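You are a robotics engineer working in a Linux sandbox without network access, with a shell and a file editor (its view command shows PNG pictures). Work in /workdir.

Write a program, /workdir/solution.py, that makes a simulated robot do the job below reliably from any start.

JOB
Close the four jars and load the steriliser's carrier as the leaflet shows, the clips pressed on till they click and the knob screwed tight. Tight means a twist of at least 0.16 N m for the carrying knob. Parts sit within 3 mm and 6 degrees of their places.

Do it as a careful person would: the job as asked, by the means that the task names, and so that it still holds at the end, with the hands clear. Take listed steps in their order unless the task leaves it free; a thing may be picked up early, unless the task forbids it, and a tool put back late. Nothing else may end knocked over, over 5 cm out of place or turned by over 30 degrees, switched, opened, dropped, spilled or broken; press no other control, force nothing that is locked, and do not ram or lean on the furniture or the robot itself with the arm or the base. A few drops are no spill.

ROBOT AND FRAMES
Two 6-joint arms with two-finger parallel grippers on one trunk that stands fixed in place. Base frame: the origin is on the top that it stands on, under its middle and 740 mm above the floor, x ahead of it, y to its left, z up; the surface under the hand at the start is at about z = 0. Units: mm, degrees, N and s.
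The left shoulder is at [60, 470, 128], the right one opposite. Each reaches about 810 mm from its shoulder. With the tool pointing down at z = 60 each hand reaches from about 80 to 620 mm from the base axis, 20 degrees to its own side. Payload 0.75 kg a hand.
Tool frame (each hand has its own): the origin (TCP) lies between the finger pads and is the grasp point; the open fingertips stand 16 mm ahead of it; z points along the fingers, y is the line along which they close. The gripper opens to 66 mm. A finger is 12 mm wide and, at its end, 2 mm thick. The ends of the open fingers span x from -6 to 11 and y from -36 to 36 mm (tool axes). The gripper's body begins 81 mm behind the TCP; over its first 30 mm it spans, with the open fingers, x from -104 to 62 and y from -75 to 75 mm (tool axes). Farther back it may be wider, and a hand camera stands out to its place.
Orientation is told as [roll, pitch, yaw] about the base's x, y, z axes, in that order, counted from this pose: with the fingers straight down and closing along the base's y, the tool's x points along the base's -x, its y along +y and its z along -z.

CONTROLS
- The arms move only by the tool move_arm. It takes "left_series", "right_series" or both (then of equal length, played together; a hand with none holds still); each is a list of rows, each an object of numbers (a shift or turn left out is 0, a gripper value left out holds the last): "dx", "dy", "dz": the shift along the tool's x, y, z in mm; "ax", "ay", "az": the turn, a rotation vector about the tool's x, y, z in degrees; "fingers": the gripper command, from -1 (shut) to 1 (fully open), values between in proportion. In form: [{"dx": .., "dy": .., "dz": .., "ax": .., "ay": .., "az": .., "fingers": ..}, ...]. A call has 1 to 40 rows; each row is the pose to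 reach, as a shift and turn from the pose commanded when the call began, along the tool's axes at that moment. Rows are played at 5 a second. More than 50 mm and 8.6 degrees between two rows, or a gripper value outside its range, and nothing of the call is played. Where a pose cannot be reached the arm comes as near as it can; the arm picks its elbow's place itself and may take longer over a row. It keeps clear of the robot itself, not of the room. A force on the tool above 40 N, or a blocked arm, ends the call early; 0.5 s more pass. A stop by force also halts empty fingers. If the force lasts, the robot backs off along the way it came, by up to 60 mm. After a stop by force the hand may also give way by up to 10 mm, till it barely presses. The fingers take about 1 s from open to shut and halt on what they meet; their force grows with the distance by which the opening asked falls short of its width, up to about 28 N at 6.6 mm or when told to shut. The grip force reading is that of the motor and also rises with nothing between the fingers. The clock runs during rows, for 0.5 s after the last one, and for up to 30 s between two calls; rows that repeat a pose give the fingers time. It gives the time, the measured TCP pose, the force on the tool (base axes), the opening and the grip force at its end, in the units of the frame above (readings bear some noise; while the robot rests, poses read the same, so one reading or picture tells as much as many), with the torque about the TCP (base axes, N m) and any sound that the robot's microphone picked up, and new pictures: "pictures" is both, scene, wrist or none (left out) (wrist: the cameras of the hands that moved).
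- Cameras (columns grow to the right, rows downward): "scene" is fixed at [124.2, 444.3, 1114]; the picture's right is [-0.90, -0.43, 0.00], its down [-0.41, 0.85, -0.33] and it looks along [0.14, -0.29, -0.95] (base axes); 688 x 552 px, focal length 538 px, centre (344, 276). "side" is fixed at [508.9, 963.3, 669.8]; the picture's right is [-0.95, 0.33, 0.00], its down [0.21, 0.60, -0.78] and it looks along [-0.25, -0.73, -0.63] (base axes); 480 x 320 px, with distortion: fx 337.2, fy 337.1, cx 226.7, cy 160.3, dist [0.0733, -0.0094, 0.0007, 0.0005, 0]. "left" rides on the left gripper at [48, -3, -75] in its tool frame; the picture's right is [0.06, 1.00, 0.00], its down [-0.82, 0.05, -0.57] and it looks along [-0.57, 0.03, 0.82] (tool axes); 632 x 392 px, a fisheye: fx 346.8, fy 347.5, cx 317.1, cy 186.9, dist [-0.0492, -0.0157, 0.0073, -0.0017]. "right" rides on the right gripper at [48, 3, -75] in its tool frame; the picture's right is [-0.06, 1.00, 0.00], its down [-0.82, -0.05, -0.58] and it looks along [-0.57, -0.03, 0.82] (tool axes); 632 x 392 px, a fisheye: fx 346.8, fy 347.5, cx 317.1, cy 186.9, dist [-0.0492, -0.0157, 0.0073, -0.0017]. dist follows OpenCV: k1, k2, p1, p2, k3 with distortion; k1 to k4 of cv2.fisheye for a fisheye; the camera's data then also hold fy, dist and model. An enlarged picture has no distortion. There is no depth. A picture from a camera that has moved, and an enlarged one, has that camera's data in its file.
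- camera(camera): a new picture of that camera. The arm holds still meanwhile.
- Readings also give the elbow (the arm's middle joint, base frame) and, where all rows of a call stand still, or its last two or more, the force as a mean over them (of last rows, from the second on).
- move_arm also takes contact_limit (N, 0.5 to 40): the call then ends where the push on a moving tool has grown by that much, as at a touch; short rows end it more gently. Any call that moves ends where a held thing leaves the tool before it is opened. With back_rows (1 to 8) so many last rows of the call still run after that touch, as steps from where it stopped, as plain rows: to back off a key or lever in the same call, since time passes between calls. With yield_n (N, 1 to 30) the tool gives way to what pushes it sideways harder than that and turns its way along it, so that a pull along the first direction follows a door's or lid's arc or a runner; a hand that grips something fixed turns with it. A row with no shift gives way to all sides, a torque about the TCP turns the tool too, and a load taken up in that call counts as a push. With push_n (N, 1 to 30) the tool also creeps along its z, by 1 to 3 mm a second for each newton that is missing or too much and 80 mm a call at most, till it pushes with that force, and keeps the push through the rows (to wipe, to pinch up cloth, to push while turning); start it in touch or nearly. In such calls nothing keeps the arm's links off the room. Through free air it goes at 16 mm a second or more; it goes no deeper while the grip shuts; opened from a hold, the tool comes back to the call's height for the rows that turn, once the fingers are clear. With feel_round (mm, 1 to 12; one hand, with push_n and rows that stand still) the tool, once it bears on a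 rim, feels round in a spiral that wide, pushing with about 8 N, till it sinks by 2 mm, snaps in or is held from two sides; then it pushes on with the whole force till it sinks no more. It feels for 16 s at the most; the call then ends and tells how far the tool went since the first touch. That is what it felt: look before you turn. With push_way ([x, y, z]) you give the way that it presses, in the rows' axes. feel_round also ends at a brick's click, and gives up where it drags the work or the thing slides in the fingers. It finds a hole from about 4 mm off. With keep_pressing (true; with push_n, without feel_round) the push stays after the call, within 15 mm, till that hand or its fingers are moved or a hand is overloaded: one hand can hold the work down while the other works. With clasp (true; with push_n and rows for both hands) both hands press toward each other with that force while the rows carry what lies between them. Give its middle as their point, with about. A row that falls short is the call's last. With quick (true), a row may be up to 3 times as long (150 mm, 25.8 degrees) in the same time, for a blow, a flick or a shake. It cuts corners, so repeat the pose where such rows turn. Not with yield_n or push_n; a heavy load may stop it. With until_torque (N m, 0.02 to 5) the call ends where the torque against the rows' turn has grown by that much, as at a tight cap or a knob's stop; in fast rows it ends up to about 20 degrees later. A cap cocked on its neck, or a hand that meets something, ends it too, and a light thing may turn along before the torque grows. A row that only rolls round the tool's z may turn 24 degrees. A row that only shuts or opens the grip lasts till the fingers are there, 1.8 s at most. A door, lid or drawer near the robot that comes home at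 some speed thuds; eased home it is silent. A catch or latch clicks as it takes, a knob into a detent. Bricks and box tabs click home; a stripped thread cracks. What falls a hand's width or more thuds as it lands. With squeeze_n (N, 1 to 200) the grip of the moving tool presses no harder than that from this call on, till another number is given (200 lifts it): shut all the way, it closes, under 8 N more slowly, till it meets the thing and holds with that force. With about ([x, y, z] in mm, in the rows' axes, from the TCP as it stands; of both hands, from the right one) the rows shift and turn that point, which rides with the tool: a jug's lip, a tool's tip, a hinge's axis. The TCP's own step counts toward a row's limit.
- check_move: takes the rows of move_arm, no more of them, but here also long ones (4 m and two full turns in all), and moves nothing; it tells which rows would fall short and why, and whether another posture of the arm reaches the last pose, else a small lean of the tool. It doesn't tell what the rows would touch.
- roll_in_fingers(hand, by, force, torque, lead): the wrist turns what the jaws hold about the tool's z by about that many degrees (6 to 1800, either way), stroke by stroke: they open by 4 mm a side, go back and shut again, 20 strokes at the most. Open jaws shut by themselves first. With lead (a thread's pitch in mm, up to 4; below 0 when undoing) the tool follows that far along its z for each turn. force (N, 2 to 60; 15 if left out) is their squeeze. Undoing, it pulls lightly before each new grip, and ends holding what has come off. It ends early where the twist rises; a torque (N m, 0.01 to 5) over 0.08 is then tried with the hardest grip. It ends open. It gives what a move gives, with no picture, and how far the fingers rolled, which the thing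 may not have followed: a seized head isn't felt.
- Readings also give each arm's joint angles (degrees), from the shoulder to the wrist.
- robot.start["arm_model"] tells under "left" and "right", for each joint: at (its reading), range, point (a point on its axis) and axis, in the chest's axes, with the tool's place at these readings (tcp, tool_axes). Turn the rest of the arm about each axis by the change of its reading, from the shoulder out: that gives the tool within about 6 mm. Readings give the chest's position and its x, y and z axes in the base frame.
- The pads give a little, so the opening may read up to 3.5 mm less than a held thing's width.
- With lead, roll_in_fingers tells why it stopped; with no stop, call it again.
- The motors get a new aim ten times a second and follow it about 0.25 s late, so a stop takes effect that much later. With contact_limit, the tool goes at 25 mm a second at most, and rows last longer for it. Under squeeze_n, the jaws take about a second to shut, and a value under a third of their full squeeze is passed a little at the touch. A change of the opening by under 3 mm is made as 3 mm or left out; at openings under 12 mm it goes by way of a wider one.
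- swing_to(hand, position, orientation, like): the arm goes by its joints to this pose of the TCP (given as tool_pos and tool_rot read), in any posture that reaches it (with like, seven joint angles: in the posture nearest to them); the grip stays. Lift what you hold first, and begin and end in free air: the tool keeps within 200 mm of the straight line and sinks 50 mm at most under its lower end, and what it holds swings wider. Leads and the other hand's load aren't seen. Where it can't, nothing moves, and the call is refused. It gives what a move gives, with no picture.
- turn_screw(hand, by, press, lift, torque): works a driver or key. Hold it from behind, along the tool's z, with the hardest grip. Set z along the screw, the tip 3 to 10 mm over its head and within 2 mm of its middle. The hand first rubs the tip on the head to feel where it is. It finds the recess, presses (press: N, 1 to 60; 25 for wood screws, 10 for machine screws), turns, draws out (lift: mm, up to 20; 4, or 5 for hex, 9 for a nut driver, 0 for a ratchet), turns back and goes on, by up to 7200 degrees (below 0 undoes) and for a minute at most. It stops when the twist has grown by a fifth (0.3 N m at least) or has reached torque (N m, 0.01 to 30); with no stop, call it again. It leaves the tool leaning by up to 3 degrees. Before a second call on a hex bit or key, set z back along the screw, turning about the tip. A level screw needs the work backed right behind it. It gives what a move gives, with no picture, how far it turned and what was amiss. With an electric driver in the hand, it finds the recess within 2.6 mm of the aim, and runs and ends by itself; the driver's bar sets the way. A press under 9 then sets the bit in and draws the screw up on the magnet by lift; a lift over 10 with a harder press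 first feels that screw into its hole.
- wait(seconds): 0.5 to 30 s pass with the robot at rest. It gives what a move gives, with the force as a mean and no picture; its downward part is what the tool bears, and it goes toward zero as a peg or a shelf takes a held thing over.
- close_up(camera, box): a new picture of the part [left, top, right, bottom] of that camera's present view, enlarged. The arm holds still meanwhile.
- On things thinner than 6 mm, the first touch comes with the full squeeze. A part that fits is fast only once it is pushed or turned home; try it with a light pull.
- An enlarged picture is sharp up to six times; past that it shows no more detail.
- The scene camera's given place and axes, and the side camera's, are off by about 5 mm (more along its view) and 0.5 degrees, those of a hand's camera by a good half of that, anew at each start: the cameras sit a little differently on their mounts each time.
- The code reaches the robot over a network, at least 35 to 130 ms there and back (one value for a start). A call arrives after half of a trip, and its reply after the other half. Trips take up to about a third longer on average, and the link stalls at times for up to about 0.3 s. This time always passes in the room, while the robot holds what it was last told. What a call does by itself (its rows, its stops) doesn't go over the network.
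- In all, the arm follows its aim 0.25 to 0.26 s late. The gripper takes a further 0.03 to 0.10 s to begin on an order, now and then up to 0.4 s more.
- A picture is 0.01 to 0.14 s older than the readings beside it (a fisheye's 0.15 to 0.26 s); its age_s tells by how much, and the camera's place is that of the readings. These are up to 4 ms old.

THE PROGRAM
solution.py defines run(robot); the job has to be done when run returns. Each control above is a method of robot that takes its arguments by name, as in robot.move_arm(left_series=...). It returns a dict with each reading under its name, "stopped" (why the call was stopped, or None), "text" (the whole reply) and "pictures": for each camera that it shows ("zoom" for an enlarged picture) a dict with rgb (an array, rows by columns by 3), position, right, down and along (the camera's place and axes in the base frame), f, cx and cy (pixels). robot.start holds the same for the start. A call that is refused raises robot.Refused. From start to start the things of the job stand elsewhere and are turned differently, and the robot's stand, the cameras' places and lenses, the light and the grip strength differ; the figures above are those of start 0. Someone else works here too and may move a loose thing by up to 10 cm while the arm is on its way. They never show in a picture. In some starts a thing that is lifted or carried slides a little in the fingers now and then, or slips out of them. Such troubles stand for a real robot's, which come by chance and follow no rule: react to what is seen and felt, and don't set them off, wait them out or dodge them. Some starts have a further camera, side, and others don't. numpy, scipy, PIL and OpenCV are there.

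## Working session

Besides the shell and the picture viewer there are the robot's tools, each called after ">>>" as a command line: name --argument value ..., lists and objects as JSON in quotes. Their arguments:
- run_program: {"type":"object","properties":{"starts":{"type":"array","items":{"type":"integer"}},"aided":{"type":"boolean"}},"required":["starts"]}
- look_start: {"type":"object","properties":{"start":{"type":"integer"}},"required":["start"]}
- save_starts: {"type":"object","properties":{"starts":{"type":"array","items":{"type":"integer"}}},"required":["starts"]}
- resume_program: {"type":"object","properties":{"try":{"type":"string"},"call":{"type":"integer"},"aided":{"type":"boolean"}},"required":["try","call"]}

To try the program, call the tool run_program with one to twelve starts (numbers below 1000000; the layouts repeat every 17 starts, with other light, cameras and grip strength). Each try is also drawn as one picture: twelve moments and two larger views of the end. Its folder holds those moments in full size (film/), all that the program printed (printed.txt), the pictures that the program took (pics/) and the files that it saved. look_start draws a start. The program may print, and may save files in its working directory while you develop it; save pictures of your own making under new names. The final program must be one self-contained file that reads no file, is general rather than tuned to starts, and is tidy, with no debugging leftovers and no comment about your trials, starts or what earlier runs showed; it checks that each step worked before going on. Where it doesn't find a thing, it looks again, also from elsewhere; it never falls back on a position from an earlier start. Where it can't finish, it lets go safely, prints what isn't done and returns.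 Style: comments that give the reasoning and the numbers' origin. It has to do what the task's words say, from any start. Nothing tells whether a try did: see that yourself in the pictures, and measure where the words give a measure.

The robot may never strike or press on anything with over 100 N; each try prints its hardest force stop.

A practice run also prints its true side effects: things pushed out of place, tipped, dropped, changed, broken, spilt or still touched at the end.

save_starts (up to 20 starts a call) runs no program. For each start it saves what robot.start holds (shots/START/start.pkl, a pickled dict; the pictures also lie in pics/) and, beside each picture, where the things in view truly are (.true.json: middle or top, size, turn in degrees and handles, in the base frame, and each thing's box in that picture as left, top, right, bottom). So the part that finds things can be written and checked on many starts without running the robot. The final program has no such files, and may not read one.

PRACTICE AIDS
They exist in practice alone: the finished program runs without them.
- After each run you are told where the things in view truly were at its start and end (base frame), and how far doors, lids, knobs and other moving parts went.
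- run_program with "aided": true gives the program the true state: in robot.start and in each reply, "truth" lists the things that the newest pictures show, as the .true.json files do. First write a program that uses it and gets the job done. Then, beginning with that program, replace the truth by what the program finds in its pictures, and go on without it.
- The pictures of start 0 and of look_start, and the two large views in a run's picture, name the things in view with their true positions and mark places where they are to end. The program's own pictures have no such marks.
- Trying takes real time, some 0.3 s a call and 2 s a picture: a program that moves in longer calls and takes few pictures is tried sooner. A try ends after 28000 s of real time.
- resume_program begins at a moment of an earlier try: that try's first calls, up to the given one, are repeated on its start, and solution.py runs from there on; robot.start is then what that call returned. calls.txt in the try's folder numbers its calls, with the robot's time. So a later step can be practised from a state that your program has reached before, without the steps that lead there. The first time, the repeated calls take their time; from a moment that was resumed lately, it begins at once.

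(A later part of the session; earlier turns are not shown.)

```bash
cd /workdir; cat src/k_job.py
```

```text
# ---------------------------------------------------------------------------------------------
# The job
# ---------------------------------------------------------------------------------------------

# The knob drops 3.5 mm over its stud before the thread begins; it sinks by 1.25 mm a turn.
THREAD, PITCH = 8.5, 1.25
TIGHT = 0.42    # N m as read: twice what is asked, with the wrist's friction on top


class Seat:
    """A place for one thing, given in the carrier's frame. In a stack it is centred on what is below."""

    def __init__(self, kind, local, below=None):
        self.kind, self.local, self.below, self.thing = kind, local, below, None

    @property
    def stack(self):
        return [self.below.thing, *self.below.stack] if self.below else []

    @property
    def hosts(self):
        """The things below that tell the stack's middle. A lid has some play, and hardly shows."""
        return [thing for thing in self.stack if thing and thing.kind is not LID]

    def pose(self, carrier):
        pose = carrier.pose @ self.local
        if self.hosts:
            pose[:2, 3] = self.hosts[0].pose[:2, 3]
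        return pose

    def centre_on(self, pose):
        """A jar has 2 mm of play in its ring, and may be pushed by what is put on it."""
        for host in self.hosts:
            host.pose[:2, 3] = pose[:2, 3]

    def miss(self, thing, carrier):
        """A thing's shift from this seat along the seat's axes, and its turn about the upright."""
        local = inverse(self.pose(carrier)) @ thing.pose
        return local[:3, 3], wrap(bearing(local[:3, 0]), 360 / len(HANDLING[self.kind].turns))

    def holds(self, thing, carrier, pressed=True):
        """What is yet to be pressed home stands high and may lean, and the thermometer's tube has some play."""
        offset, yaw = self.miss(thing, carrier)
        high, leaning = (4.5, 3.5) if pressed and self.kind is not THERMOMETER else (7, 9)
        return length(offset[:2]) < 4.5 and abs(offset[2]) < high and lean(thing.pose) < leaning and abs(yaw) < 20


def leaflet_steps():
    """The leaflet's steps in their order, each a list of seats that may be filled in any order.

    Its view from above, with the tube at the top, gives each jar's ring and each seal's tab, and
    has all clips lie crosswise.
    """
    stacks = []
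    for jar, ring, tab in zip(JARS, (135, 45, 225, 315), (135, 45, 45, 135)):
        foot, stack = turn("z", ring) @ shift(RING_RADIUS, 0, SEAT_LEVEL) @ turn("z", -ring), [None]
        for kind, height, yaw in ((jar, 0, 0), (SEAL, 77, tab), (LID, 74.1, 0), (CLIP, 91.1, 0)):
            stack.append(Seat(kind, foot @ shift(0, 0, height) @ turn("z", yaw), stack[-1]))
        stacks.append(stack[1:])
    knob, thermometer = Seat(KNOB, shift(0, 0, WASHER_TOP)), Seat(THERMOMETER, shift(0, TUBE_Y, SEAT_LEVEL))
    return [*map(list, zip(*stacks)), [knob], [thermometer]]


def askew(tools, direction):
    """A cost for fingers that do not close along this direction."""
    return 2 * np.sin(np.radians(bearing(tools[:, :3, 1]) - bearing(direction))) ** 2


def all_round(pose, make, height, *rest):
    """The tool poses that make() gives for each tilt, at each turn about the pose's z axis."""
    tilted = np.array([make(height, tilt, *rest) for tilt in TILTS])
    return ((pose @ turn("z", ROUND))[:, None] @ tilted).reshape(-1, 4, 4)


class Job(Hands):
    SPARE_TRIES = 10    # for each thing

    def __init__(self, robot):
        super().__init__(robot)
        self.steps = leaflet_steps()
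        self.failures = []      # (thing, arm, grip) of the moves that went wrong
        self.move = None
        self.false_alarms = 0   # how often a hand has missed the carrier in this step, though it stood in its place
        self.handy = set()      # things that need not be brought out before their turn
        self.tight = False

    @property
    def seated(self):
        return [seat.thing for step in self.steps for seat in step if seat.thing]

    def loose(self, kind):
        return [thing for thing in self.all(kind) if thing not in self.seated]

    # ----- one thing

    def choose(self, seats):
        """The next thing and its seat: as few things as possible should have to change hands."""
        things = list(dict.fromkeys(thing for seat in seats for thing in self.loose(seat.kind)))
        handling = HANDLING[seats[0].kind]
        places = np.array([seat.pose(self.carrier) for seat in seats])
        at_things = grip_costs(self.arms, handling, np.array([thing.pose for thing in things]))
        costs = np.minimum(at_things[:, None] + 1.5 * grip_costs(self.arms, handling, places), 4).min(3)
        for (i, thing), (j, seat) in itertools.product(enumerate(things), enumerate(seats)):
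            costs[i, j] += 1e3 * (thing.kind is not seat.kind) + 2 * [move[0] for move in self.failures].count(thing)
            # One that lies askew on a seat has to be seen to before another is put there.
            costs[i, j] -= 100 * (length((thing.pose - places[j])[:2, 3]) < 35)
        pairs = zip(*optimize.linear_sum_assignment(costs.min(2)))
        i, j = min(pairs, key=lambda pair: np.min(costs[pair] + [arm in self.parked for arm in self.arms]))
        return things[i], seats[j]

    def fetch(self, thing, seat, coming=()):
        """Get the thing into a grip that can seat it, by way of the table where it needs another.

        With blocks that are yet to come, it is only brought to a place where it can wait.
        """
        for _ in range(6):
            under = [other for other in self.seated if length((other.pose - thing.pose)[:2, 3]) < 20]
            here, there = self.blocks(thing, *under), self.blocks(thing, *seat.stack)
            self.move = thing, None, None
            arm, grip, stop = plan(self.arms, thing, seat.pose(self.carrier), here, there,
                                   [failure[1:] for failure in self.failures], coming)
            self.move = thing, arm, grip
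            arm.heard = ""
            self.take(arm, thing, grip, here)
            if thing.kind is CLIP and under and self.snaps_on():
                return self.let_go(seat.pose(self.carrier))
            self.raise_load(here)
            if stop is None:
                return
            self.put_down(stop, [*here, *coming])
            if coming:
                return
        raise Trouble(f"the {thing.kind.name} does not get to its place")

    def snaps_on(self):
        """A clip that is to be set straight may snap on as it is gripped, and would carry its jar off."""
        load, arm = self.load, self.load.arm
        self.lift(shift(0, 0, 10) @ load.taken_at)
        if "snap" in arm.heard:
            arm.go(arm.line(load.taken_at), pace=5)
        return "snap" in arm.heard

    def bring_out(self, seat):
        """Move the things of this seat's kind that the closed jars would hem in, while a hand gets at them."""
        # The jars have 2 mm of play, and what only the scene camera has seen is known to about 4 mm.
        coming = [part + block(0, 0, 4, 6) for upper in itertools.chain(*self.steps[:4])
                  for part in Thing(upper.kind, upper.pose(self.carrier)).blocks()]
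        for thing in self.loose(seat.kind):
            if thing not in self.handy:
                now, later = (picking_costs(self.arms, thing, blocks).min()
                              for blocks in (self.blocks(thing), self.blocks(thing, *self.all(*JARS)) + coming))
                if later > now + 0.5 and len(self.failures) < 3:
                    log('BRING OUT',thing.kind.name,thing.middle,now,later)  # DEV
                    self.fetch(thing, seat, coming)
                if np.isfinite(min(now, later)):    # else a loose jar may be in the way, which will go
                    self.handy.add(thing)

    def put_in(self, seat):
        """Lower the load into its seat. Where it lands on the rim, it is lifted and aimed anew."""
        load = self.load
        # Where the hand keeps missing the carrier, the scene camera's measure of it has to do.
        hosts = seat.hosts or [self.carrier] * (self.false_alarms < 2)
        load.arm.heard = ""
        for _ in range(3):
            tool = self.carry(seat.pose(self.carrier), self.blocks(load.thing, *seat.stack), hosts)
            self.cur=(tool,seat);snap(self)  # DEV
            mouth = load.handling.mouth
            if seat.kind is KNOB:
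                if self.lower(tool, mouth, THREAD - 4) < mouth + 2 and self.start_thread(tool):
                    return tool
            elif self.lower(tool, mouth, load.grip.drop or -1.5) < max(0.6 * mouth, load.grip.drop + 4.5):
                return tool
            load.arm.go(load.arm.line(shift(0, 0, load.handling.lift) @ tool), pace=10)
        raise Trouble(f"the {seat.kind.name} does not go in")

    def fill(self, thing, seat):
        # What was lost from sight may have been found in its seat; then only seals and clips are set anew.
        if not self.load and (seat.kind in (SEAL, CLIP) or not seat.holds(thing, self.carrier)):
            self.fetch(thing, seat)
        if self.load:
            self.mount(thing, seat)
        seat.thing = thing
        log('PLACED',thing.kind.name,*seat.miss(thing,self.carrier),lean(thing.pose),'t',max(a.reply['t'] for a in self.arms));truth(thing.kind.name,thing.middle);snap(self)  # DEV

    def mount(self, thing, seat):
        """Put the held thing into its seat, see that it sits true, and press it home if it needs that."""
        arm = self.load.arm
        tool = self.put_in(seat)
        self.let_go()
        if seat.kind is KNOB:
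            thing.pose = shift(0, 0, THREAD) @ seat.pose(self.carrier)
        elif seat.kind is CLIP and "snap" in arm.heard:
            thing.pose = seat.pose(self.carrier)    # a soft one snaps on while it is lowered
        else:
            drop = max(seat.miss(thing, self.carrier)[0][2] - 3, 0)     # what was let go above its seat has fallen in
            thing.pose = shift(0, 0, -drop) @ thing.pose
            thing.pose = self.look_at(arm, thing, tool, 5)
            log('LET GO',thing.kind.name,*seat.miss(thing,self.carrier),lean(thing.pose));truth(thing.kind.name,thing.middle)  # DEV
            if not seat.holds(thing, self.carrier, pressed=seat.kind in JARS):
                raise Trouble(f"the {thing.kind.name} sits askew")
        if seat.kind is SEAL:
            self.true_seal(arm, thing, seat, tool)
        if seat.kind is LID:
            self.level_lid(arm, thing, seat, tool)
        if seat.kind is CLIP and "snap" not in arm.heard:
            self.press_clip(arm, thing, seat, tool)

    # ----- seals, lids and clips

    def press(self, arm, thing, seat, top, forces, direction=None):
        """Press with the shut fingertips on the thing's top, harder step by step, or till it snaps."""
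        flat = shift(*thing.pose[:2, 3], seat.pose(self.carrier)[2, 3])
        tools = all_round(flat if direction is None else flat @ turn("z", bearing(direction)), touch, top)
        costs = 0 if direction is None else askew(tools, direction)
        tool = self.reach_over(arm, tools, 0, self.blocks(thing, *seat.stack), costs)
        arm.settle(shift(0, 0, 8) @ tool, TIP, UP, (0.8, 0.8, 2))
        arm.advance(shift(0, 0, -2) @ tool)
        for force in forces:
            log('  press',arm.miss(tool,TIP),arm.reply[arm.side+'_wrist_force'],arm.reply['stopped'],arm.reply.get('heard'))  # DEV
            if arm.stopped or "snap" in arm.heard:
                break
            arm.bear_down(force)
        log('  press',arm.miss(tool,TIP),arm.reply[arm.side+'_wrist_force'],arm.reply['stopped'],arm.reply.get('heard'))  # DEV
        arm.go(arm.line(shift(0, 0, 20) @ tool), pace=10)

    def square_seal(self, arm, seal, seat):
        """Pinch seal and flange together. That centres the seal, and the jar is turned with its tab."""
        axis = shift(*seal.pose[:2, 3] / 2 + seat.below.thing.pose[:2, 3] / 2, SEAT_LEVEL)
        tools = all_round(axis, pinch, 74.5, 2)
        # A finger that came down on the tab would lever the ring off, so they keep over 40 degrees from it.
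        from_tab = askew(tools, seal.pose[:3, 0])
        costs = min(lean(seal.pose) / 2, 1) * askew(tools, seal.pose[:3, 2]) - from_tab / 4
        tool = self.reach_over(arm, tools, FULL_OPENING, self.blocks(seal, *seat.stack),
                               np.where(from_tab < 0.85, np.inf, costs))
        arm.settle(tool, TIP, UP, (1.2, 1.2, 1.3))
        arm.set_fingers(0)
        _, yaw = seat.miss(seal, self.carrier)
        arm.advance(axis @ turn("z", -yaw) @ inverse(axis) @ tool)
        seal.pose = axis @ turn("z", -yaw) @ inverse(axis) @ seal.pose
        self.open_up(arm, FULL_OPENING)

    def true_seal(self, arm, seal, seat, tool):
        """On the chamfer of the jar's lip a seal leans by up to 4 degrees; beyond that it is off centre."""
        for done in range(4):
            _, yaw = seat.miss(seal, self.carrier)
            if lean(seal.pose) < 4.5 + 0.3 * done and abs(yaw) < 2.5 + 0.5 * done:
                return seat.centre_on(seal.pose)
            self.square_seal(arm, seal, seat)
            seal.pose = self.look_at(arm, seal, tool, 4)
            log('SQUARED',*seat.miss(seal,self.carrier),lean(seal.pose));truth('seal',seal.middle)  # DEV
        raise Trouble("the seal does not sit true")

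    def level_lid(self, arm, lid, seat, tool):
        """A seal that leans is pushed home by way of its lid, since fingertips slip off the bare ring."""
        for done in range(3):
            if lean(lid.pose) < 2 + done:
                return
            self.press(arm, lid, seat, 17, [8, 8])
            arm.set_fingers(FULL_OPENING)
            lid.pose = self.look_at(arm, lid, tool, 4)
            log('PRESSED',*seat.miss(lid,self.carrier),lean(lid.pose));truth('lid',lid.middle);truth('seal',lid.middle)  # DEV
        if lean(lid.pose) > 5:
            raise Trouble("the lid does not lie flat")

    def press_clip(self, arm, clip, seat, tool):
        """Press till it snaps. That centres it, but only from close by, and it cannot be turned afterwards."""
        for _ in range(3):
            fit = self.fit(arm, seat.hosts[0], 3, settled=True)
            if fit.score > 0.5 and fit.seen > 0.25:
                seat.centre_on(fit.pose)
            offset, yaw = seat.miss(clip, self.carrier)
            log('CLIP',offset,yaw,lean(clip.pose))  # DEV
            if abs(offset[1]) > 2 or abs(yaw) > 3:
                raise Trouble("the clip sits askew")
            # The robot ends a push at 40 N.
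            self.press(arm, clip, seat, 10.4, [4] * 10, clip.pose[:3, 1])
            if "snap" in arm.heard:
                clip.pose = seat.pose(self.carrier)
                return
            arm.set_fingers(50)
            clip.pose = self.look_at(arm, clip, tool, 5)
        raise Trouble("the clip does not snap on")

    # ----- the knob

    @staticmethod
    def stroke(arm, tool):
        """The readings between which the wrist rolls the knob.

        A leaning tool tips its pads as it rolls, and is rolled only as far as keeps that under 11 degrees.
        """
        tilt = 180 - lean(tool)
        if tilt < 11:
            return -150, 150
        half = np.degrees(np.arcsin(np.sin(np.radians(11)) / np.sin(np.radians(tilt))))
        return np.clip(arm.solve(tool)[5] + [-half, half], -160, 160)

    @staticmethod
    def twist(arm):
        """The torque on the wrist's last joint. Its friction makes up about 0.05 N m of it."""
        return abs(arm.read_pose(arm.reply)[:3, 2] @ arm.reply[arm.side + "_wrist_torque"])

    def spin(self, arm, last, twists):
        """Roll the knob on to this reading of the wrist; tells whether it has met resistance.

        With 14 N the pads slip at about 0.3 N m, which spares the thread when the knob seats. But
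        slipping pads creep off the knob, so the roll is slow, and ends at any rise over the twists so far.
        """
        arm.set_fingers(0, 14)
        for part in np.diff(np.linspace(arm.aim[5], last, int((last - arm.aim[5]) / 100) + 2)):
            stopped = arm.roll(part, 8, until_torque=0.15)
            log('  roll',arm.joints[5].round(1),round(self.twist(arm),2),arm.tool()[:3,3],arm.reply[arm.side+'_wrist_force'],stopped,arm.reply.get('heard'))  # DEV
            if stopped or self.twist(arm) > np.median(twists) + 0.08:
                return True
            twists.append(self.twist(arm))
        return False

    def wring(self, arm):
        """Tighten with the full grip. The soft wrist gives 0.16 N m a degree, so single degrees dose it."""
        arm.set_fingers(0)
        twists = []
        while len(twists) < 14 and max(twists, default=0) < TIGHT:
            stopped = arm.roll(1, 2)
            log('  tighten',arm.joints[5].round(1),round(self.twist(arm),2),stopped,arm.reply.get('heard'))  # DEV
            if stopped:
                raise Trouble(f"the {arm.side} arm was stopped: {stopped}")
            twists.append(self.twist(arm))
        # Where the pads slip short of that, a steady 0.3 N m still leaves 0.16 beyond the most friction.
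        return twists[-1] >= TIGHT or np.mean(twists[-6:]) > 0.3

    def start_thread(self, tool):
        """Give the knob a first turn, and try with a pull of some 5 N whether the thread has taken."""
        arm = self.load.arm
        arm.roll(min(120, self.stroke(arm, tool)[1] - arm.aim[5]), 12, until_torque=0.25)
        before = arm.tool()
        arm.follow(arm.line(shift(0, 0, 8) @ before), pace=4, learn=False)
        log('PULL',arm.tool()[2,3]-before[2,3],arm.reply[arm.side+'_wrist_force'],arm.opening)  # DEV
        return arm.tool()[2, 3] - before[2, 3] < 4

    def tighten_knob(self):
        """Screw the knob down stroke by stroke, with the hand following it."""
        seat, handling = self.steps[4][0], HANDLING[KNOB]
        knob, place, blocks = seat.thing, seat.pose(self.carrier), self.blocks(seat.thing)
        costs = grip_costs(self.arms, handling, place[None], blocks)[0] + [2 * grip.cost for grip in handling.grips]
        best = np.unravel_index(costs.argmin(), costs.shape)
        arm, grip = self.arms[best[0]], handling.grips[best[1]]
        self.use(arm)
        self.set_opening(arm, FULL_OPENING)
        tool = best_turn(arm, knob, grip, place, blocks)[0] @ grip.pose
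        with contextlib.suppress(Lost):     # it cannot leave its post, which tells its place well enough
            knob.pose[:2, 3] = self.look_at(arm, knob, tool, 4, settled=True)[:2, 3]
        tool = shift(*(knob.pose - place)[:2, 3]) @ tool
        first, last = self.stroke(arm, tool)
        log('KNOB',arm.side,180-lean(tool),first,last,(knob.pose-place)[:3,3])  # DEV
        felt, twists = False, [0.14]    # the most friction that the wrist shows
        for done in range(int(3 * THREAD / PITCH * 360 / (last - first))):
            # Tipped pads may bind, so resistance is tried with a fresh grip in the middle of a stroke.
            roll = (first + last) / 2 if felt else first
            posture = np.append(arm.solve(shift(0, 0, knob.pose[2, 3] - WASHER_TOP) @ tool)[:5], roll)
            if not done:
                self.go_to(arm, arm.tool(posture) @ BACK_OFF)
            arm.go([posture], pace=40 if done else 10)
            arm.settle(arm.tool(posture), [0, 0, 0], UP, (0.8, 0.8, 2))
            tight = felt and self.wring(arm)
            felt = not felt and self.spin(arm, last, twists)
            knob.pose[2, 3] = max(WASHER_TOP, knob.pose[2, 3] - PITCH * (arm.joints[5] - roll) / 360)
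            arm.set_fingers(FULL_OPENING)
            if tight:
                break
        self.open_up(arm, FULL_OPENING)
        log('TIGHT',tight,done,knob.pose[:3,3],'t',arm.reply['t'])  # DEV
        with contextlib.suppress(Lost):     # unseen, its height goes by the turns
            knob.pose = self.look_at(arm, knob, tool, 4)
        log('TIGHT',knob.pose[:3,3])  # DEV
        if not tight or knob.pose[2, 3] > WASHER_TOP + 3.5:
            raise Trouble("the knob does not come tight on its washer")
        self.tight = True
        snap(self)  # DEV

    # ----- the whole job

    def attempt(self, action, tries):
        """Do something, and after each trouble put things in order and try again."""
        trouble = None
        for _ in range(tries):
            try:
                self.recover(trouble)
                return action()
            except Trouble as new:
                print("Trouble:", new)
                log('TROUBLE',new,_tb.format_exc().splitlines()[-6:-1:2]);snap(self)  # DEV
                trouble = new
                if self.move:
                    self.failures.append(self.move)
                    self.move = None
        raise trouble

    def recover(self, trouble):
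        """Free the hand, and find what has been lost."""
        if self.load:
            self.confirm_load()
            # The thermometer's stand has less play than its tube, so the thermometer is kept in hand.
            thing, rests = self.load.thing, self.load.handling.rests
            if rests:
                self.put_back()
                # What leant on something will hardly do so in the same way again.
                if np.abs(lean(np.array(rests)) - lean(thing.pose)).min() > 7:
                    raise Lost(thing, "may lie otherwise now")
        elif trouble:
            for arm in set(self.arms) - self.parked:
                self.step_back(arm, 0)
        if not isinstance(trouble, Lost):
            return
        lost = trouble.thing
        self.lost.append(lost)
        if lost in (self.carrier, *self.seated):
            # The carrier may have been pushed. Only what is missed three times is taken to have left it.
            pushed = self.follow_carrier()
            self.false_alarms += lost is self.carrier and not pushed
            if pushed or lost is self.carrier or self.lost.count(lost) < 3:
                return
            for seat in itertools.chain(*self.steps):
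                if lost in (seat.thing, *seat.stack):
                    seat.thing = None
        self.things.remove(lost)
        self.find(lost.kind, lost)

    def follow_carrier(self):
        """Find the carrier, and tell whether it has been pushed; what stands in it has gone along."""
        self.clear_view()
        pose = self.carrier.pose
        for spread, step, yaws in ((120, 4, np.arange(-40, 41, 4)), (4, 0.8, [0, -2, 2])):
            view = self.close_up(apply(pose, CARRIER.points * (1 + spread / 107)))
            fit = locate(CARRIER_SHAPE, view, pose @ turn("z", yaws), [8, 8, 1, 0.2, 0.2, 5], spread, step)
            pose = levelled(fit.pose)
        log('carrier now',gap(pose,self.carrier.pose),fit.score)  # DEV
        if fit.score < 0.4:
            raise Lost(self.carrier)
        move = pose @ inverse(self.carrier.pose)
        for thing in (self.carrier, *self.seated):
            thing.pose = move @ thing.pose
        return length(gap(pose, inverse(move) @ pose)) > 4

    def advance(self):
        """Do the next thing in the first step of the leaflet that is not complete."""
        if self.steps[4][0].thing and not self.tight:
            return self.tighten_knob()
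        seats, *later = filter(None, ([seat for seat in step if seat.thing is None] for step in self.steps))
        for step in later[:-1]:     # the thermometer, which comes last, can only wait in its stand
            self.bring_out(step[0])
        if not any(self.loose(seat.kind) for seat in seats):
            self.find(seats[0].kind)
            if not self.loose(seats[0].kind):
                raise Hopeless(f"no {seats[0].kind.name} is to be found")
        self.fill(*self.choose(seats))
        self.move, self.failures, self.false_alarms = None, [], 0

    def work(self):
        while self.undone():
            self.attempt(self.advance, self.SPARE_TRIES)

    def withdraw(self):
        """Set down what a hand still holds, and fold both arms away."""
        for action in (self.confirm_load, self.put_back, self.set_down):
            if self.load:
                try_to(action)
        for arm in self.arms:
            try_to(self.park, arm)

    def undone(self):
        names = [seat.kind.name for step in self.steps for seat in step if seat.thing is None]
        return ([f"{name} not in place ({names.count(name)})" for name in dict.fromkeys(names)]
                + ["knob not tight"] * (not self.tight))


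def try_to(action, *arguments):
    try:
        action(*arguments)
    except (Trouble, Hopeless) as trouble:
        print("Gave up:", trouble)


def run(robot):
    job = Job(robot)
    try_to(lambda: (job.attempt(job.set_up, 3), job.work()))
    job.withdraw()
    if job.undone():
        print("Not done:", "; ".join(job.undone()))
    else:
        print("The jars are closed and the carrier is loaded.")
```

View /workdir/runs/055_start344/film.png

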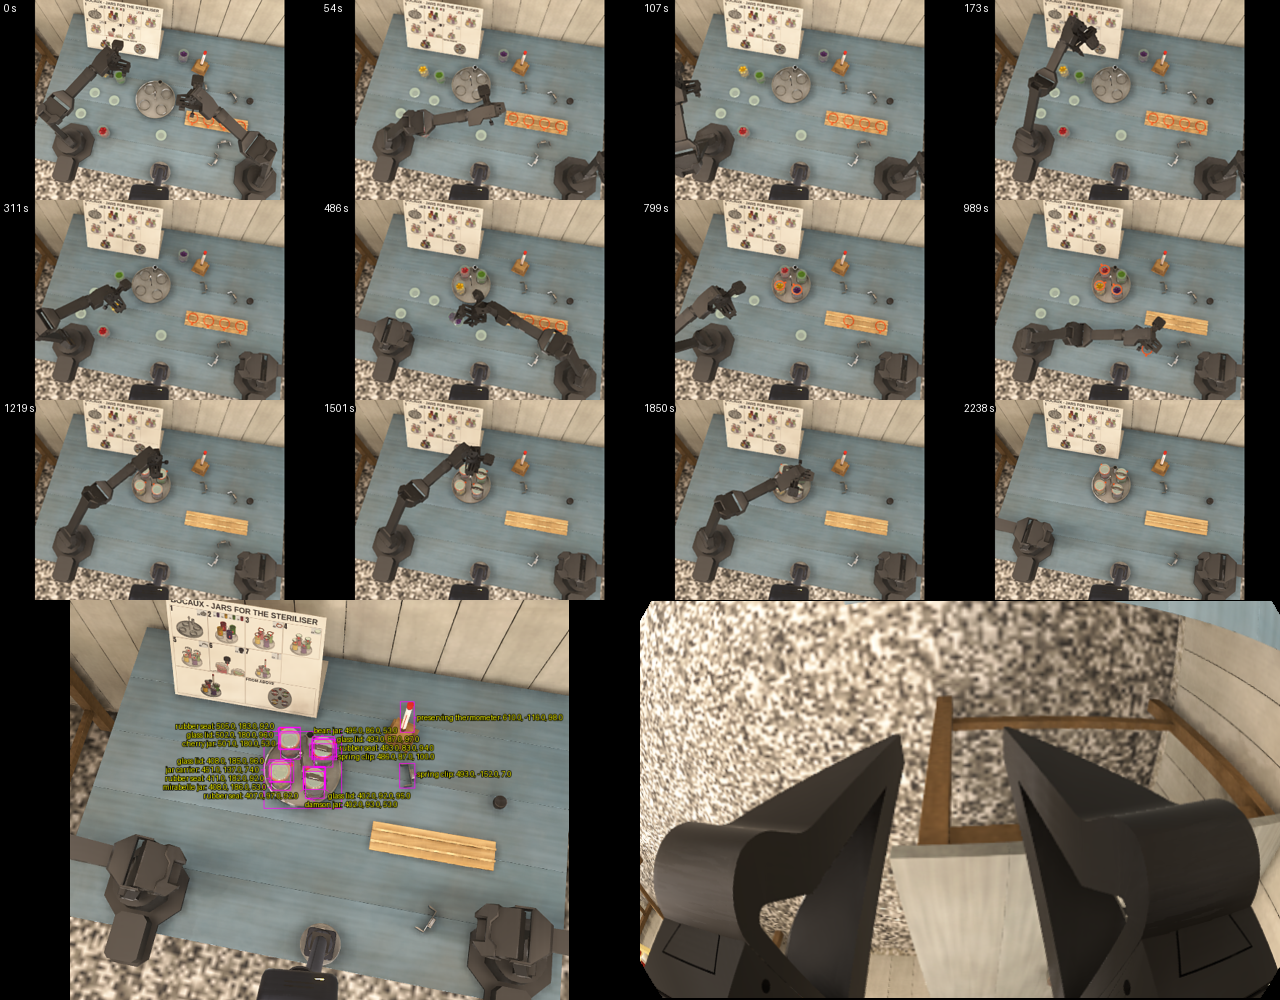

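```bash
cd /workdir; cat src/j_hands.py; cat mk.sh; cat dev/cur.py
```

```text
# ---------------------------------------------------------------------------------------------
# Taking things and putting them down
# ---------------------------------------------------------------------------------------------

def vantage(arm, tool, points, balls, blocks, pillars, mask, rolls):
    """The posture in free air, close to this tool pose, from which the camera best sees the points.

    mask is the camera's view with the fingers, and what they hold, marked as hidden.
    """
    aside, back, up, inward, roll = grid([0, 12, 25, 40, 60, 80, 130], [0, 30, 55], [0, 15, 35, 60, 90, 120],
                                         [0, 35], rolls).T
    home = unit((SHOULDERS[arm.side] - tool)[:2, 3])
    tools = shift(*np.outer(home, inward), up) @ tool @ turn("z", roll) @ shift(aside, 0, -back)
    postures = arm.solve(tools)
    gaps = arm_clearance(arm, postures, balls, blocks, 14)
    able = arm.allows(postures) & (gaps > 4)
    if not able.any():
        raise Trouble(f"the {arm.side} hand has no room to look")
    cameras, points = arm.camera(postures[able]), points[::len(points) // 60 + 1]
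    seen = (mask.shows(mask.at(np.eye(4)).pixels(apply(inverse(cameras), points)), 12)
            & [unobstructed(points, camera[:3, 3], pillars) for camera in cameras]).mean(1)
    # A grazing view tells little about the distance.
    grazing = np.maximum(0.55 - unit(cameras[:, :3, 3] - points.mean(0))[:, 2], 0)
    costs = length(tools[:, :3, 3] - tool[:3, 3]) / 450 + np.abs(roll) / 900 + (14 - gaps) / 25
    return postures[able][np.argmax(seen - grazing - costs[able])]


class Load:
    """A thing in a hand. held is its pose in the tool frame, width the opening that it left."""

    PIVOT = TIP - [0, 0, 6]     # the middle of what the pads touch
    PADS = np.eye(3)[:, [0, 2, 1]]  # their plane, and its normal
    # How far the held pose may be off (mm and degrees along the tool's axes). The closing fingers
    # centre a thing and square it to their pads; later it moves little, unless it slides.
    NEW, KNOWN, SLID = [0.6, 2, 0.6, 0.7, 0.9, 3], [0.4, 0.3, 0.4, 0.4, 1, 0.5], [4, 2, 4, 3, 6, 4]

    def __init__(self, arm, thing, grip, held):
        self.arm, self.thing, self.grip, self.held, self.width = arm, thing, grip, held, arm.opening
        self.handling = HANDLING[thing.kind]
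        self.taken_at, self.taken_from = arm.tool(), thing.pose

    @property
    def pose(self):
        return self.arm.tool() @ self.held

    @property
    def raised(self):
        """The tool's pose with the thing lifted clear of where it was taken."""
        return shift(0, 0, self.handling.lift) @ self.taken_at

    def balls(self):
        points = apply(self.held, self.thing.kind.points[::4])
        return np.vstack([hand_balls(self.width), np.column_stack([points, np.full(len(points), 2)])])

    def masked(self, view):
        """The view without the held thing; a seal hides only what lies behind its ring."""
        if self.thing.kind is SEAL:
            for part in turn("z", np.arange(0, 360, 20)):
                view.hide(apply(self.pose @ part, grid([21.5, 29.5], [-5, 5], [0, 4])), 2)
            view.hide(apply(self.pose, grid([26, 40], [-6, 6], [0, 4])), 2)
        else:
            view.hide(apply(self.pose, self.thing.kind.points), 4)
        return view

    def fit_within(self, shape, view, doubt, reach, spins=()):
        swings = [turn(axis, times * size) for axis, size in zip("yz", doubt[4:]) for times in (0, -1, 1, -2, 2)]
        guesses = [*(shift(*self.PIVOT) @ np.array(swings) @ shift(*-self.PIVOT) @ self.held),
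                   *(self.held @ turn("z", spin) for spin in spins)]
        modes = np.column_stack([about(self.PIVOT, self.held, doubt),
                                 gap(self.held @ turn("z", max(spins, default=0) / 2), self.held)])
        return locate(shape, view, guesses, modes, reach, 1, self.PADS, centred=True)

    def fit(self, shape, view, usual):
        """The held pose that best fits a view given in the tool frame.

        Much is hidden by the fingers, and a free fit would wander along the line of sight.
        So it is held to the usual doubt, unless a slide clearly fits better.
        """
        # A seal that slides between the pads spins about its own middle.
        spins = (-5, 5, -10, 10, -15, 15) if self.thing.kind is SEAL else ()
        held = self.fit_within(shape, view, usual, usual[1] + 1)
        slid = self.fit_within(shape, view, self.SLID, 10, spins)
        # Where little of it shows, some slide always fits a bit better.
        telling = min(held.seen, slid.seen) > 0.4 or held.score < self.handling.sure
        log('  scores %.2f %.2f'%(held.score,slid.score),'WIDE %s'%'!' if telling and slid.score > held.score + 0.06 else '')  # DEV
        return slid if telling and slid.score > held.score + 0.06 else held

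    def fit_thermometer(self, view):
        """Seen end on, its ticks and digits pass for edges. So its cap is found first, then its swing about that."""
        top = self.held @ shift(0, 0, CAP_LEVEL)
        cap = locate(CAP_SHAPE, view, [top], [6, 2, 6, 3, 8, 3], 14, 1, self.PADS, keep=4, centred=True).pose
        beside_cap = view.at(view.pose)
        beside_cap.hide(apply(cap, CAP_SHAPE.edges[:, POINT]), 4)

        def refine(picture, guess, play):
            modes = about(cap[:3, 3], guess, [play, play, play, 1, 1, 1])
            return Fit(THERMOMETER_SHAPE, [picture], guess, modes, widths=(6, 4, 3, 2, 1.5, 1, 1))

        def merit(fit):
            """Misses count against hits, so the scale is taken to be hidden only if it is found nowhere."""
            return (fit.score - 0.4 - 0.015 * abs(gap(fit.pose, self.held)[4])) * fit.count

        swung = nudge(top, grid(*(cap - top)[:3, 3], 0, np.arange(-15, 16), 0)) @ shift(0, 0, -CAP_LEVEL)
        return refine(view, max((refine(beside_cap, guess, 0.1) for guess in swung), key=merit).pose, 0.5)

    def check(self, usual=KNOWN):
        """See in a picture of the hand whether the thing has slid along the pads or swung on them."""
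        arm, self.thing.pose = self.arm, self.pose
        view = arm.picture(self.thing.points, 40)
        shape = self.thing.shape_from(view.eye)
        view = view.at(inverse(arm.tool()) @ view.pose)
        fit = self.fit_thermometer(view) if self.thing.kind is THERMOMETER else self.fit(shape, view, usual).judged()
        slide = to_six(shift(*-self.PIVOT) @ fit.pose @ self.grip.pose @ shift(*self.PIVOT))
        log('in hand',self.thing.kind.name,gap(fit.pose,self.held),'score %.2f seen %.2f'%(fit.score,fit.seen),'open',arm.opening,'slide',slide);show(view,shape,fit.pose)  # DEV
        if fit.score < self.handling.sure or abs(arm.opening - self.width) > 4:
            raise Trouble(f"the {self.thing.kind.name} is not held as it should be")
        self.held = fit.pose
        # Beyond this the fingers would be in the way at the seat; so it gets a new grip if it can.
        if self.handling.rests and (length(slide[[0, 2]]) > 8 or length(slide[3:5]) > 11):
            raise Trouble(f"the {self.thing.kind.name} hangs askew")


class Hands(Bench):
    """Moves one thing at a time, and measures it with the hand camera at every step."""

    def __init__(self, robot):
        super().__init__(robot)
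        self.load = None

    def masked(self, view, thing):
        """The view without the load, and without the clips and the knob where they lie higher than the thing."""
        for other in self.all(CLIP, KNOB):
            if other.middle[2] > thing.middle[2] + 5 and not (self.load and self.load.thing is other):
                view.hide(other.points, 4)
        return self.load.masked(view) if self.load else view

    def fit(self, arm, thing, spread, settled=False):
        """Fit the thing within spread mm of where it is thought to be, in a new picture.

        The height of a settled thing is known, which counts where only a part of it is in sight.
        """
        view = arm.picture(thing.points, 30 + 2 * spread)
        view = self.masked(view, thing)
        shape, pillars = thing.shape_from(view.eye), self.pillars(thing)
        turn_shows = lean(thing.pose) > 10 or thing.kind in (SEAL, CLIP, CARRIER)
        yaws = [0, -spread / 2, spread / 2] if turn_shows else [0]
        guesses = [nudge(thing.pose, [0, 0, z, 0, 0, yaw]) for z in ([0] if settled else [0, -2, 2]) for yaw in yaws]
        pivot = apply(thing.pose, [shape.edges[:, POINT].mean(0)])[0]
        doubt = [spread, spread, 0.8, 0.5, 0.5, 4] if settled else [3, 3, 2, 1.5, 1.5, 4]
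        fit = locate(shape, view, guesses, about(pivot, thing.pose, doubt), spread, max(0.7, spread / 10),
                     pillars=pillars, centred=settled).judged()
        # A ring's edges fit at any turn, and those of its tab only when they are close already.
        if thing.kind is SEAL and fit.score > SEAL.enough[2] and abs(spin := tab_turn(view, fit.pose)) > 2:
            turned = fit.pose @ turn("z", spin + np.array([0, -3, 3]))
            other = locate(shape, view, turned, about(pivot, turned[0], doubt), 1, 0.7, pillars=pillars)
            log('TAB',spin,fit.score,other.score)  # DEV
            fit = other if other.score > fit.score else fit
        log('measure',thing.kind.name,'moved',gap(fit.pose,thing.pose),'score %.2f seen %.2f'%(fit.score,fit.seen));show(view,shape,fit.pose,pillars)  # DEV
        return fit

    def measure(self, arm, thing, spread, settled=False):
        """The thing's pose. Where it isn't clearly found at once, it is looked for farther round."""
        fit = self.fit(arm, thing, spread, settled)
        if fit.seen < 0.1:      # hidden, which is no sign that it has gone
            return thing.pose
        if fit.score < thing.kind.enough[2] + 0.1:
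            wider = self.fit(arm, thing, 2 * spread + 4, settled)
            fit = wider if wider.seen > 0.1 and wider.score > fit.score + 0.03 else fit
        # What has only been glimpsed may lie quite otherwise, and a poor fit would not show that.
        if fit.score < thing.kind.enough[2] + 0.1 * (thing in self.glimpsed):
            raise Lost(thing)
        self.glimpsed.discard(thing)
        return fit.pose

    def bulk(self, arm):
        if self.load and self.load.arm is arm:
            return self.load.balls(), self.blocks(self.load.thing)
        return super().bulk(arm)

    def go_by_joints(self, arm, posture, pace=40):
        """Glass and rubber hang by the pads' friction alone, so a load is carried more slowly."""
        super().go_by_joints(arm, posture, 28 if self.load else pace)

    def stow(self, arm):
        """A load is not swung out over the floor; it waits over the place that it came from."""
        if self.load and self.load.arm is arm:
            self.go_to(arm, self.load.raised)
        else:
            super().stow(arm)

    def step_back(self, arm, opening):
        """Draw an empty hand back if it is close to something, or would be with this opening."""
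        swept = np.vstack([hand_balls(width) for width in np.linspace(arm.opening, opening, 4)])
        if clearance(carried(arm.tool(), swept), [part for thing in self.things for part in thing.blocks()]) < 2:
            log('STEP BACK')  # DEV
            arm.go(arm.line(arm.tool() @ BACK_OFF), pace=10)

    def set_opening(self, arm, opening):
        """Make an empty hand ready, without catching hold of anything on the way."""
        self.step_back(arm, opening)
        arm.set_fingers(opening)
        if arm.opening > opening + 3.5:
            self.open_up(arm, FULL_OPENING)
            raise Trouble(f"something is between the {arm.side} hand's fingers")

    def look_at(self, arm, thing, tool, spread, settled=False):
        """Measure a thing from close to this tool pose."""
        mask = arm.without_fingers(arm.lens, arm.opening)
        points = apply(thing.pose, thing.shape_from((tool @ arm.mount)[:3, 3] + 60 * UP).edges[:, POINT])
        if thing.kind is CARRIER:   # only the part that the load is to go into matters
            points = points[length((points - (tool @ self.load.held)[:3, 3])[:, :2]) < 40]
        balls, blocks = self.bulk(arm)
        if self.load:
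            mask, rolls = self.load.masked(mask), [0]
        else:   # an empty hand may roll its camera round to a better side, but is not to straddle anything
            balls, rolls = np.vstack([balls, hand_balls(0)]), [0, 90, -90, 180]
        self.go_by_joints(arm, vantage(arm, tool, points, balls, blocks, self.pillars(thing), mask, rolls))
        return self.measure(arm, thing, spread, settled)

    def take(self, arm, thing, grip, blocks):
        """Measure the thing, and close the fingers on it."""
        self.use(arm)
        self.set_opening(arm, grip.opening)
        thing.pose, skew = best_turn(arm, thing, grip, thing.pose, blocks, picking=True)
        thing.pose = self.look_at(arm, thing, grip.tool(thing.pose, skew), 14)
        tool = grip.tool(thing.pose, skew)
        joints = arm.solve(np.array([tool, tool @ BACK_OFF]))
        if (np.any((joints < JOINT_LOW - 4) | (joints > JOINT_HIGH + 4))
                or arm_clearance(arm, joints, behind_tips(hand_balls(grip.opening)), blocks).min() < -3):
            raise Trouble(f"the {thing.kind.name} lies otherwise than was planned for")
        self.go_to(arm, tool @ BACK_OFF)
        arm.settle(tool @ shift(0, 0, -22), TIP, -tool[:3, 2], 1.5)
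        # Someone may have moved it since, so one last look before the fingers go down round it.
        fit = self.fit(arm, thing, 3, settled=True)
        if fit.seen > 0.3 and fit.score < 0.7 * thing.kind.enough[2]:
            raise Lost(thing)
        try:
            self.close_in(arm, tool)
        except Trouble:
            self.open_up(arm, grip.opening)
            raise
        arm.set_fingers(0)
        log('gripped',arm.opening,arm.reply[arm.side+'_finger_force'],'skew',skew)  # DEV
        # The pads give by up to 3.5 mm, and a rubber wall by some more.
        if not max(1, grip.width - 6) < arm.opening < grip.width + 6:
            self.open_up(arm, grip.opening)
            raise Trouble(f"the {thing.kind.name} was missed")
        # The fingers have centred it and squared it to their pads; only the miss along the pads remains.
        miss = to_six(inverse(arm.tool()) @ tool) * [1, 0, 1, 0, 1, 0]
        self.load = Load(arm, thing, grip, to_pose(miss) @ inverse(grip.pose))

    def unease(self, tools):
        """Over 1 where the shoulder is too weak to lift the load, or it would be lifted beside the table's edge."""
        load = self.load
        strain = gravity_load(load.arm.solve(tools))[..., 1] - MOST_LOAD if load.thing.kind in JARS else -1
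        return np.maximum(1 + 2 * strain, (130 - self.from_edge(tools)) / 55).clip(0)

    def raise_load(self, blocks):
        load = self.load
        if self.unease(load.arm.tool()) > 1:
            self.draw_in(blocks)
        self.lift(load.raised)
        load.check(Load.NEW)    # only now does it hang by the grip, and show if it tips

    @staticmethod
    def close_in(arm, tool):
        """Bring the open fingers round a thing in one go if they can, since rocking may push it away."""
        for short in (8, 0):
            arm.advance(tool @ shift(0, 0, -short), catch_up=True)
            log('  in',short,arm.miss(tool @ shift(0, 0, -short), TIP))  # DEV
            arm.check_free(tool @ shift(0, 0, -short), TIP, 6)
        if length(arm.miss(tool, TIP)) > 1.6:
            arm.settle(tool, TIP, -tool[:3, 2], 1.3)

    def draw_in(self, blocks):
        """Slide the load over the table toward the shoulder, to where it can be lifted at ease."""
        load, arm = self.load, self.load.arm
        aside, way, yaw = grid(np.arange(-90, 91, 15), [30, 50, 70, 90, 110], [0, -10, 10, -20, 20]).T
        home = np.radians(bearing((SHOULDERS[arm.side] - load.pose)[:2, 3]) + aside)
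        steps = np.column_stack([way * np.cos(home), way * np.sin(home), 0 * way, 0 * way, 0 * way, yaw])
        tools = nudge(shift(0, 0, 4) @ arm.tool(), np.linspace(0.1, 1, 10)[:, None, None] * steps)
        gaps = arm_clearance(arm, arm.solve(shift(0, 0, 10) @ tools), load.balls(), blocks).min(0)
        costs = posture_cost(arm, tools).max(0) + way / 400 + np.exp(-gaps.clip(0) / 4) + self.unease(tools[-1]) / 2
        best = np.argmin(np.where(gaps > 1, costs, np.inf))
        log('DRAW',steps[best],costs[best],gaps[best],gravity_load(arm.joints)[1],gravity_load(arm.solve(tools[-1,best]))[1])  # DEV
        if gaps[best] > 1 and np.isfinite(costs[best]):
            try:
                arm.go(arm.solve(tools[:, best]), pace=10)
            finally:
                # Should it have to be put back, then here.
                sunk = shift(0, 0, load.taken_at[2, 3] - arm.tool()[2, 3])
                load.taken_at, load.taken_from = sunk @ arm.tool(), sunk @ load.pose
            log('  drawn',arm.miss(tools[-1,best],TIP),arm.reply[arm.side+'_wrist_force'])  # DEV

    def lift(self, tool):
        """At a stretch the joints' friction may swallow most of a lift, so what is missing is made up."""
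        arm = self.load.arm
        for _ in range(4):
            arm.go(arm.line(tool), pace=10)
            log('  lift',arm.miss(tool,TIP))  # DEV
            if arm.miss(tool, TIP)[2] > -5:
                break

    def carry(self, place, blocks, hosts=()):
        """Bring the load to just above its place. Tells the tool's pose for it at the place.

        Of the hosts that the load is to sit on, the first that shows is measured from nearly the
        same posture, so that what errors the arm has left cancel out.
        """
        load, arm = self.load, self.load.arm
        self.use(arm)
        lift = shift(0, 0, load.handling.lift)
        place, _ = best_turn(arm, load.thing, load.grip, place, blocks)
        for host in hosts:
            try:
                pose = self.look_at(arm, host, lift @ place @ inverse(load.held), 3, settled=True)
            except Lost:
                if host is hosts[-1]:
                    raise
                continue
            place = shift(*apply(pose @ inverse(host.pose), [place[:3, 3]])[0] - place[:3, 3]) @ place
            for other in hosts:
                other.pose[:2, 3] = pose[:2, 3]
            break
        self.go_to(arm, lift @ place @ inverse(load.held))
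        load.check()
        return place @ inverse(load.held)

    def lower(self, tool, mouth, to=-1.5):
        """Lower the load through the mouth of its place; tells how far above the place it stopped."""
        arm, foot = self.load.arm, self.load.held[:3, 3]
        arm.settle(shift(0, 0, mouth + 3) @ tool, foot, UP, (0.6, 0.6, 2.0))
        for height in np.linspace(mouth + 3, to, int((mouth + 3 - to) / 10) + 2)[1:]:
            stopped = arm.advance(shift(0, 0, height) @ tool)
            log('  down',round(height,1),arm.miss(tool, foot),arm.reply[arm.side+'_wrist_force'],arm.reply['stopped'],arm.reply.get('heard'))  # DEV
            if stopped:
                raise Trouble(f"the {arm.side} arm was stopped: {stopped}")
            # The arm gives by about 1 mm for each newton, so lagging by 7 mm means a light touch.
            if arm.miss(tool, foot)[2] > height + 7:
                break
        return arm.miss(tool, foot)[2]

    @staticmethod
    def open_up(arm, opening):
        arm.set_fingers(opening)
        arm.go(arm.line(arm.tool() @ BACK_OFF), pace=10)

    def let_go(self, pose=None):
        """Open the hand and draw it back. The load comes to lie in this pose, if that is known."""
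        load, self.load = self.load, None
        load.thing.pose = load.pose if pose is None else pose
        self.open_up(load.arm, load.grip.opening)

    def put_down(self, place, blocks):
        """Set the load on the table or the rack, and let go only once it has come down."""
        for _ in range(3):
            tool = self.carry(place, blocks)
            if self.lower(tool, 0) < 5:
                return self.let_go(tool @ self.load.held)
            self.lift(shift(0, 0, 10) @ self.load.arm.tool())
        raise Trouble(f"the {self.load.thing.kind.name} does not come down")

    def confirm_load(self):
        """After a trouble, find out whether the hand still holds its load."""
        load = self.load
        load.arm.set_fingers(0)
        if load.arm.opening < max(1, load.width - 4):
            self.load, load.thing.pose = None, load.pose
            raise Lost(load.thing)
        load.width = load.arm.opening

    def put_back(self):
        """Free the hand where it took its load: however that hangs, there is room for both."""
        load = self.load
        self.go_to(load.arm, load.raised)
        load.arm.follow(load.arm.line(load.taken_at), pace=5, learn=False, contact_limit=20)
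        self.let_go(load.taken_from)

    def set_down(self):
        """As a last resort, lower the load straight down till something bears it."""
        arm = self.load.arm
        drop = apply(self.load.pose, self.load.thing.kind.points)[:, 2].min() + 3
        arm.follow(arm.line(shift(0, 0, -drop) @ arm.tool()), pace=5, learn=False, contact_limit=8)
        self.let_go()

    def reach_over(self, arm, tools, opening, blocks, costs=0):
        """Choose the handiest of these tool poses, and bring the hand to just above it."""
        costs = stance_cost(arm, tools, [opening], 18, blocks) + costs
        if not np.isfinite(costs.min()):
            raise Trouble(f"the {arm.side} hand has no room")
        self.set_opening(arm, opening)
        self.go_to(arm, shift(0, 0, 18) @ tools[costs.argmin()])
        return tools[costs.argmin()]


#!/bin/bash
cd /workdir; cat src/[a-z]_*.py dev/cur.py "$@" dev/rec.py > solution.py; python3 -c "import ast;ast.parse(open('solution.py').read())"
RESUME=[]
```

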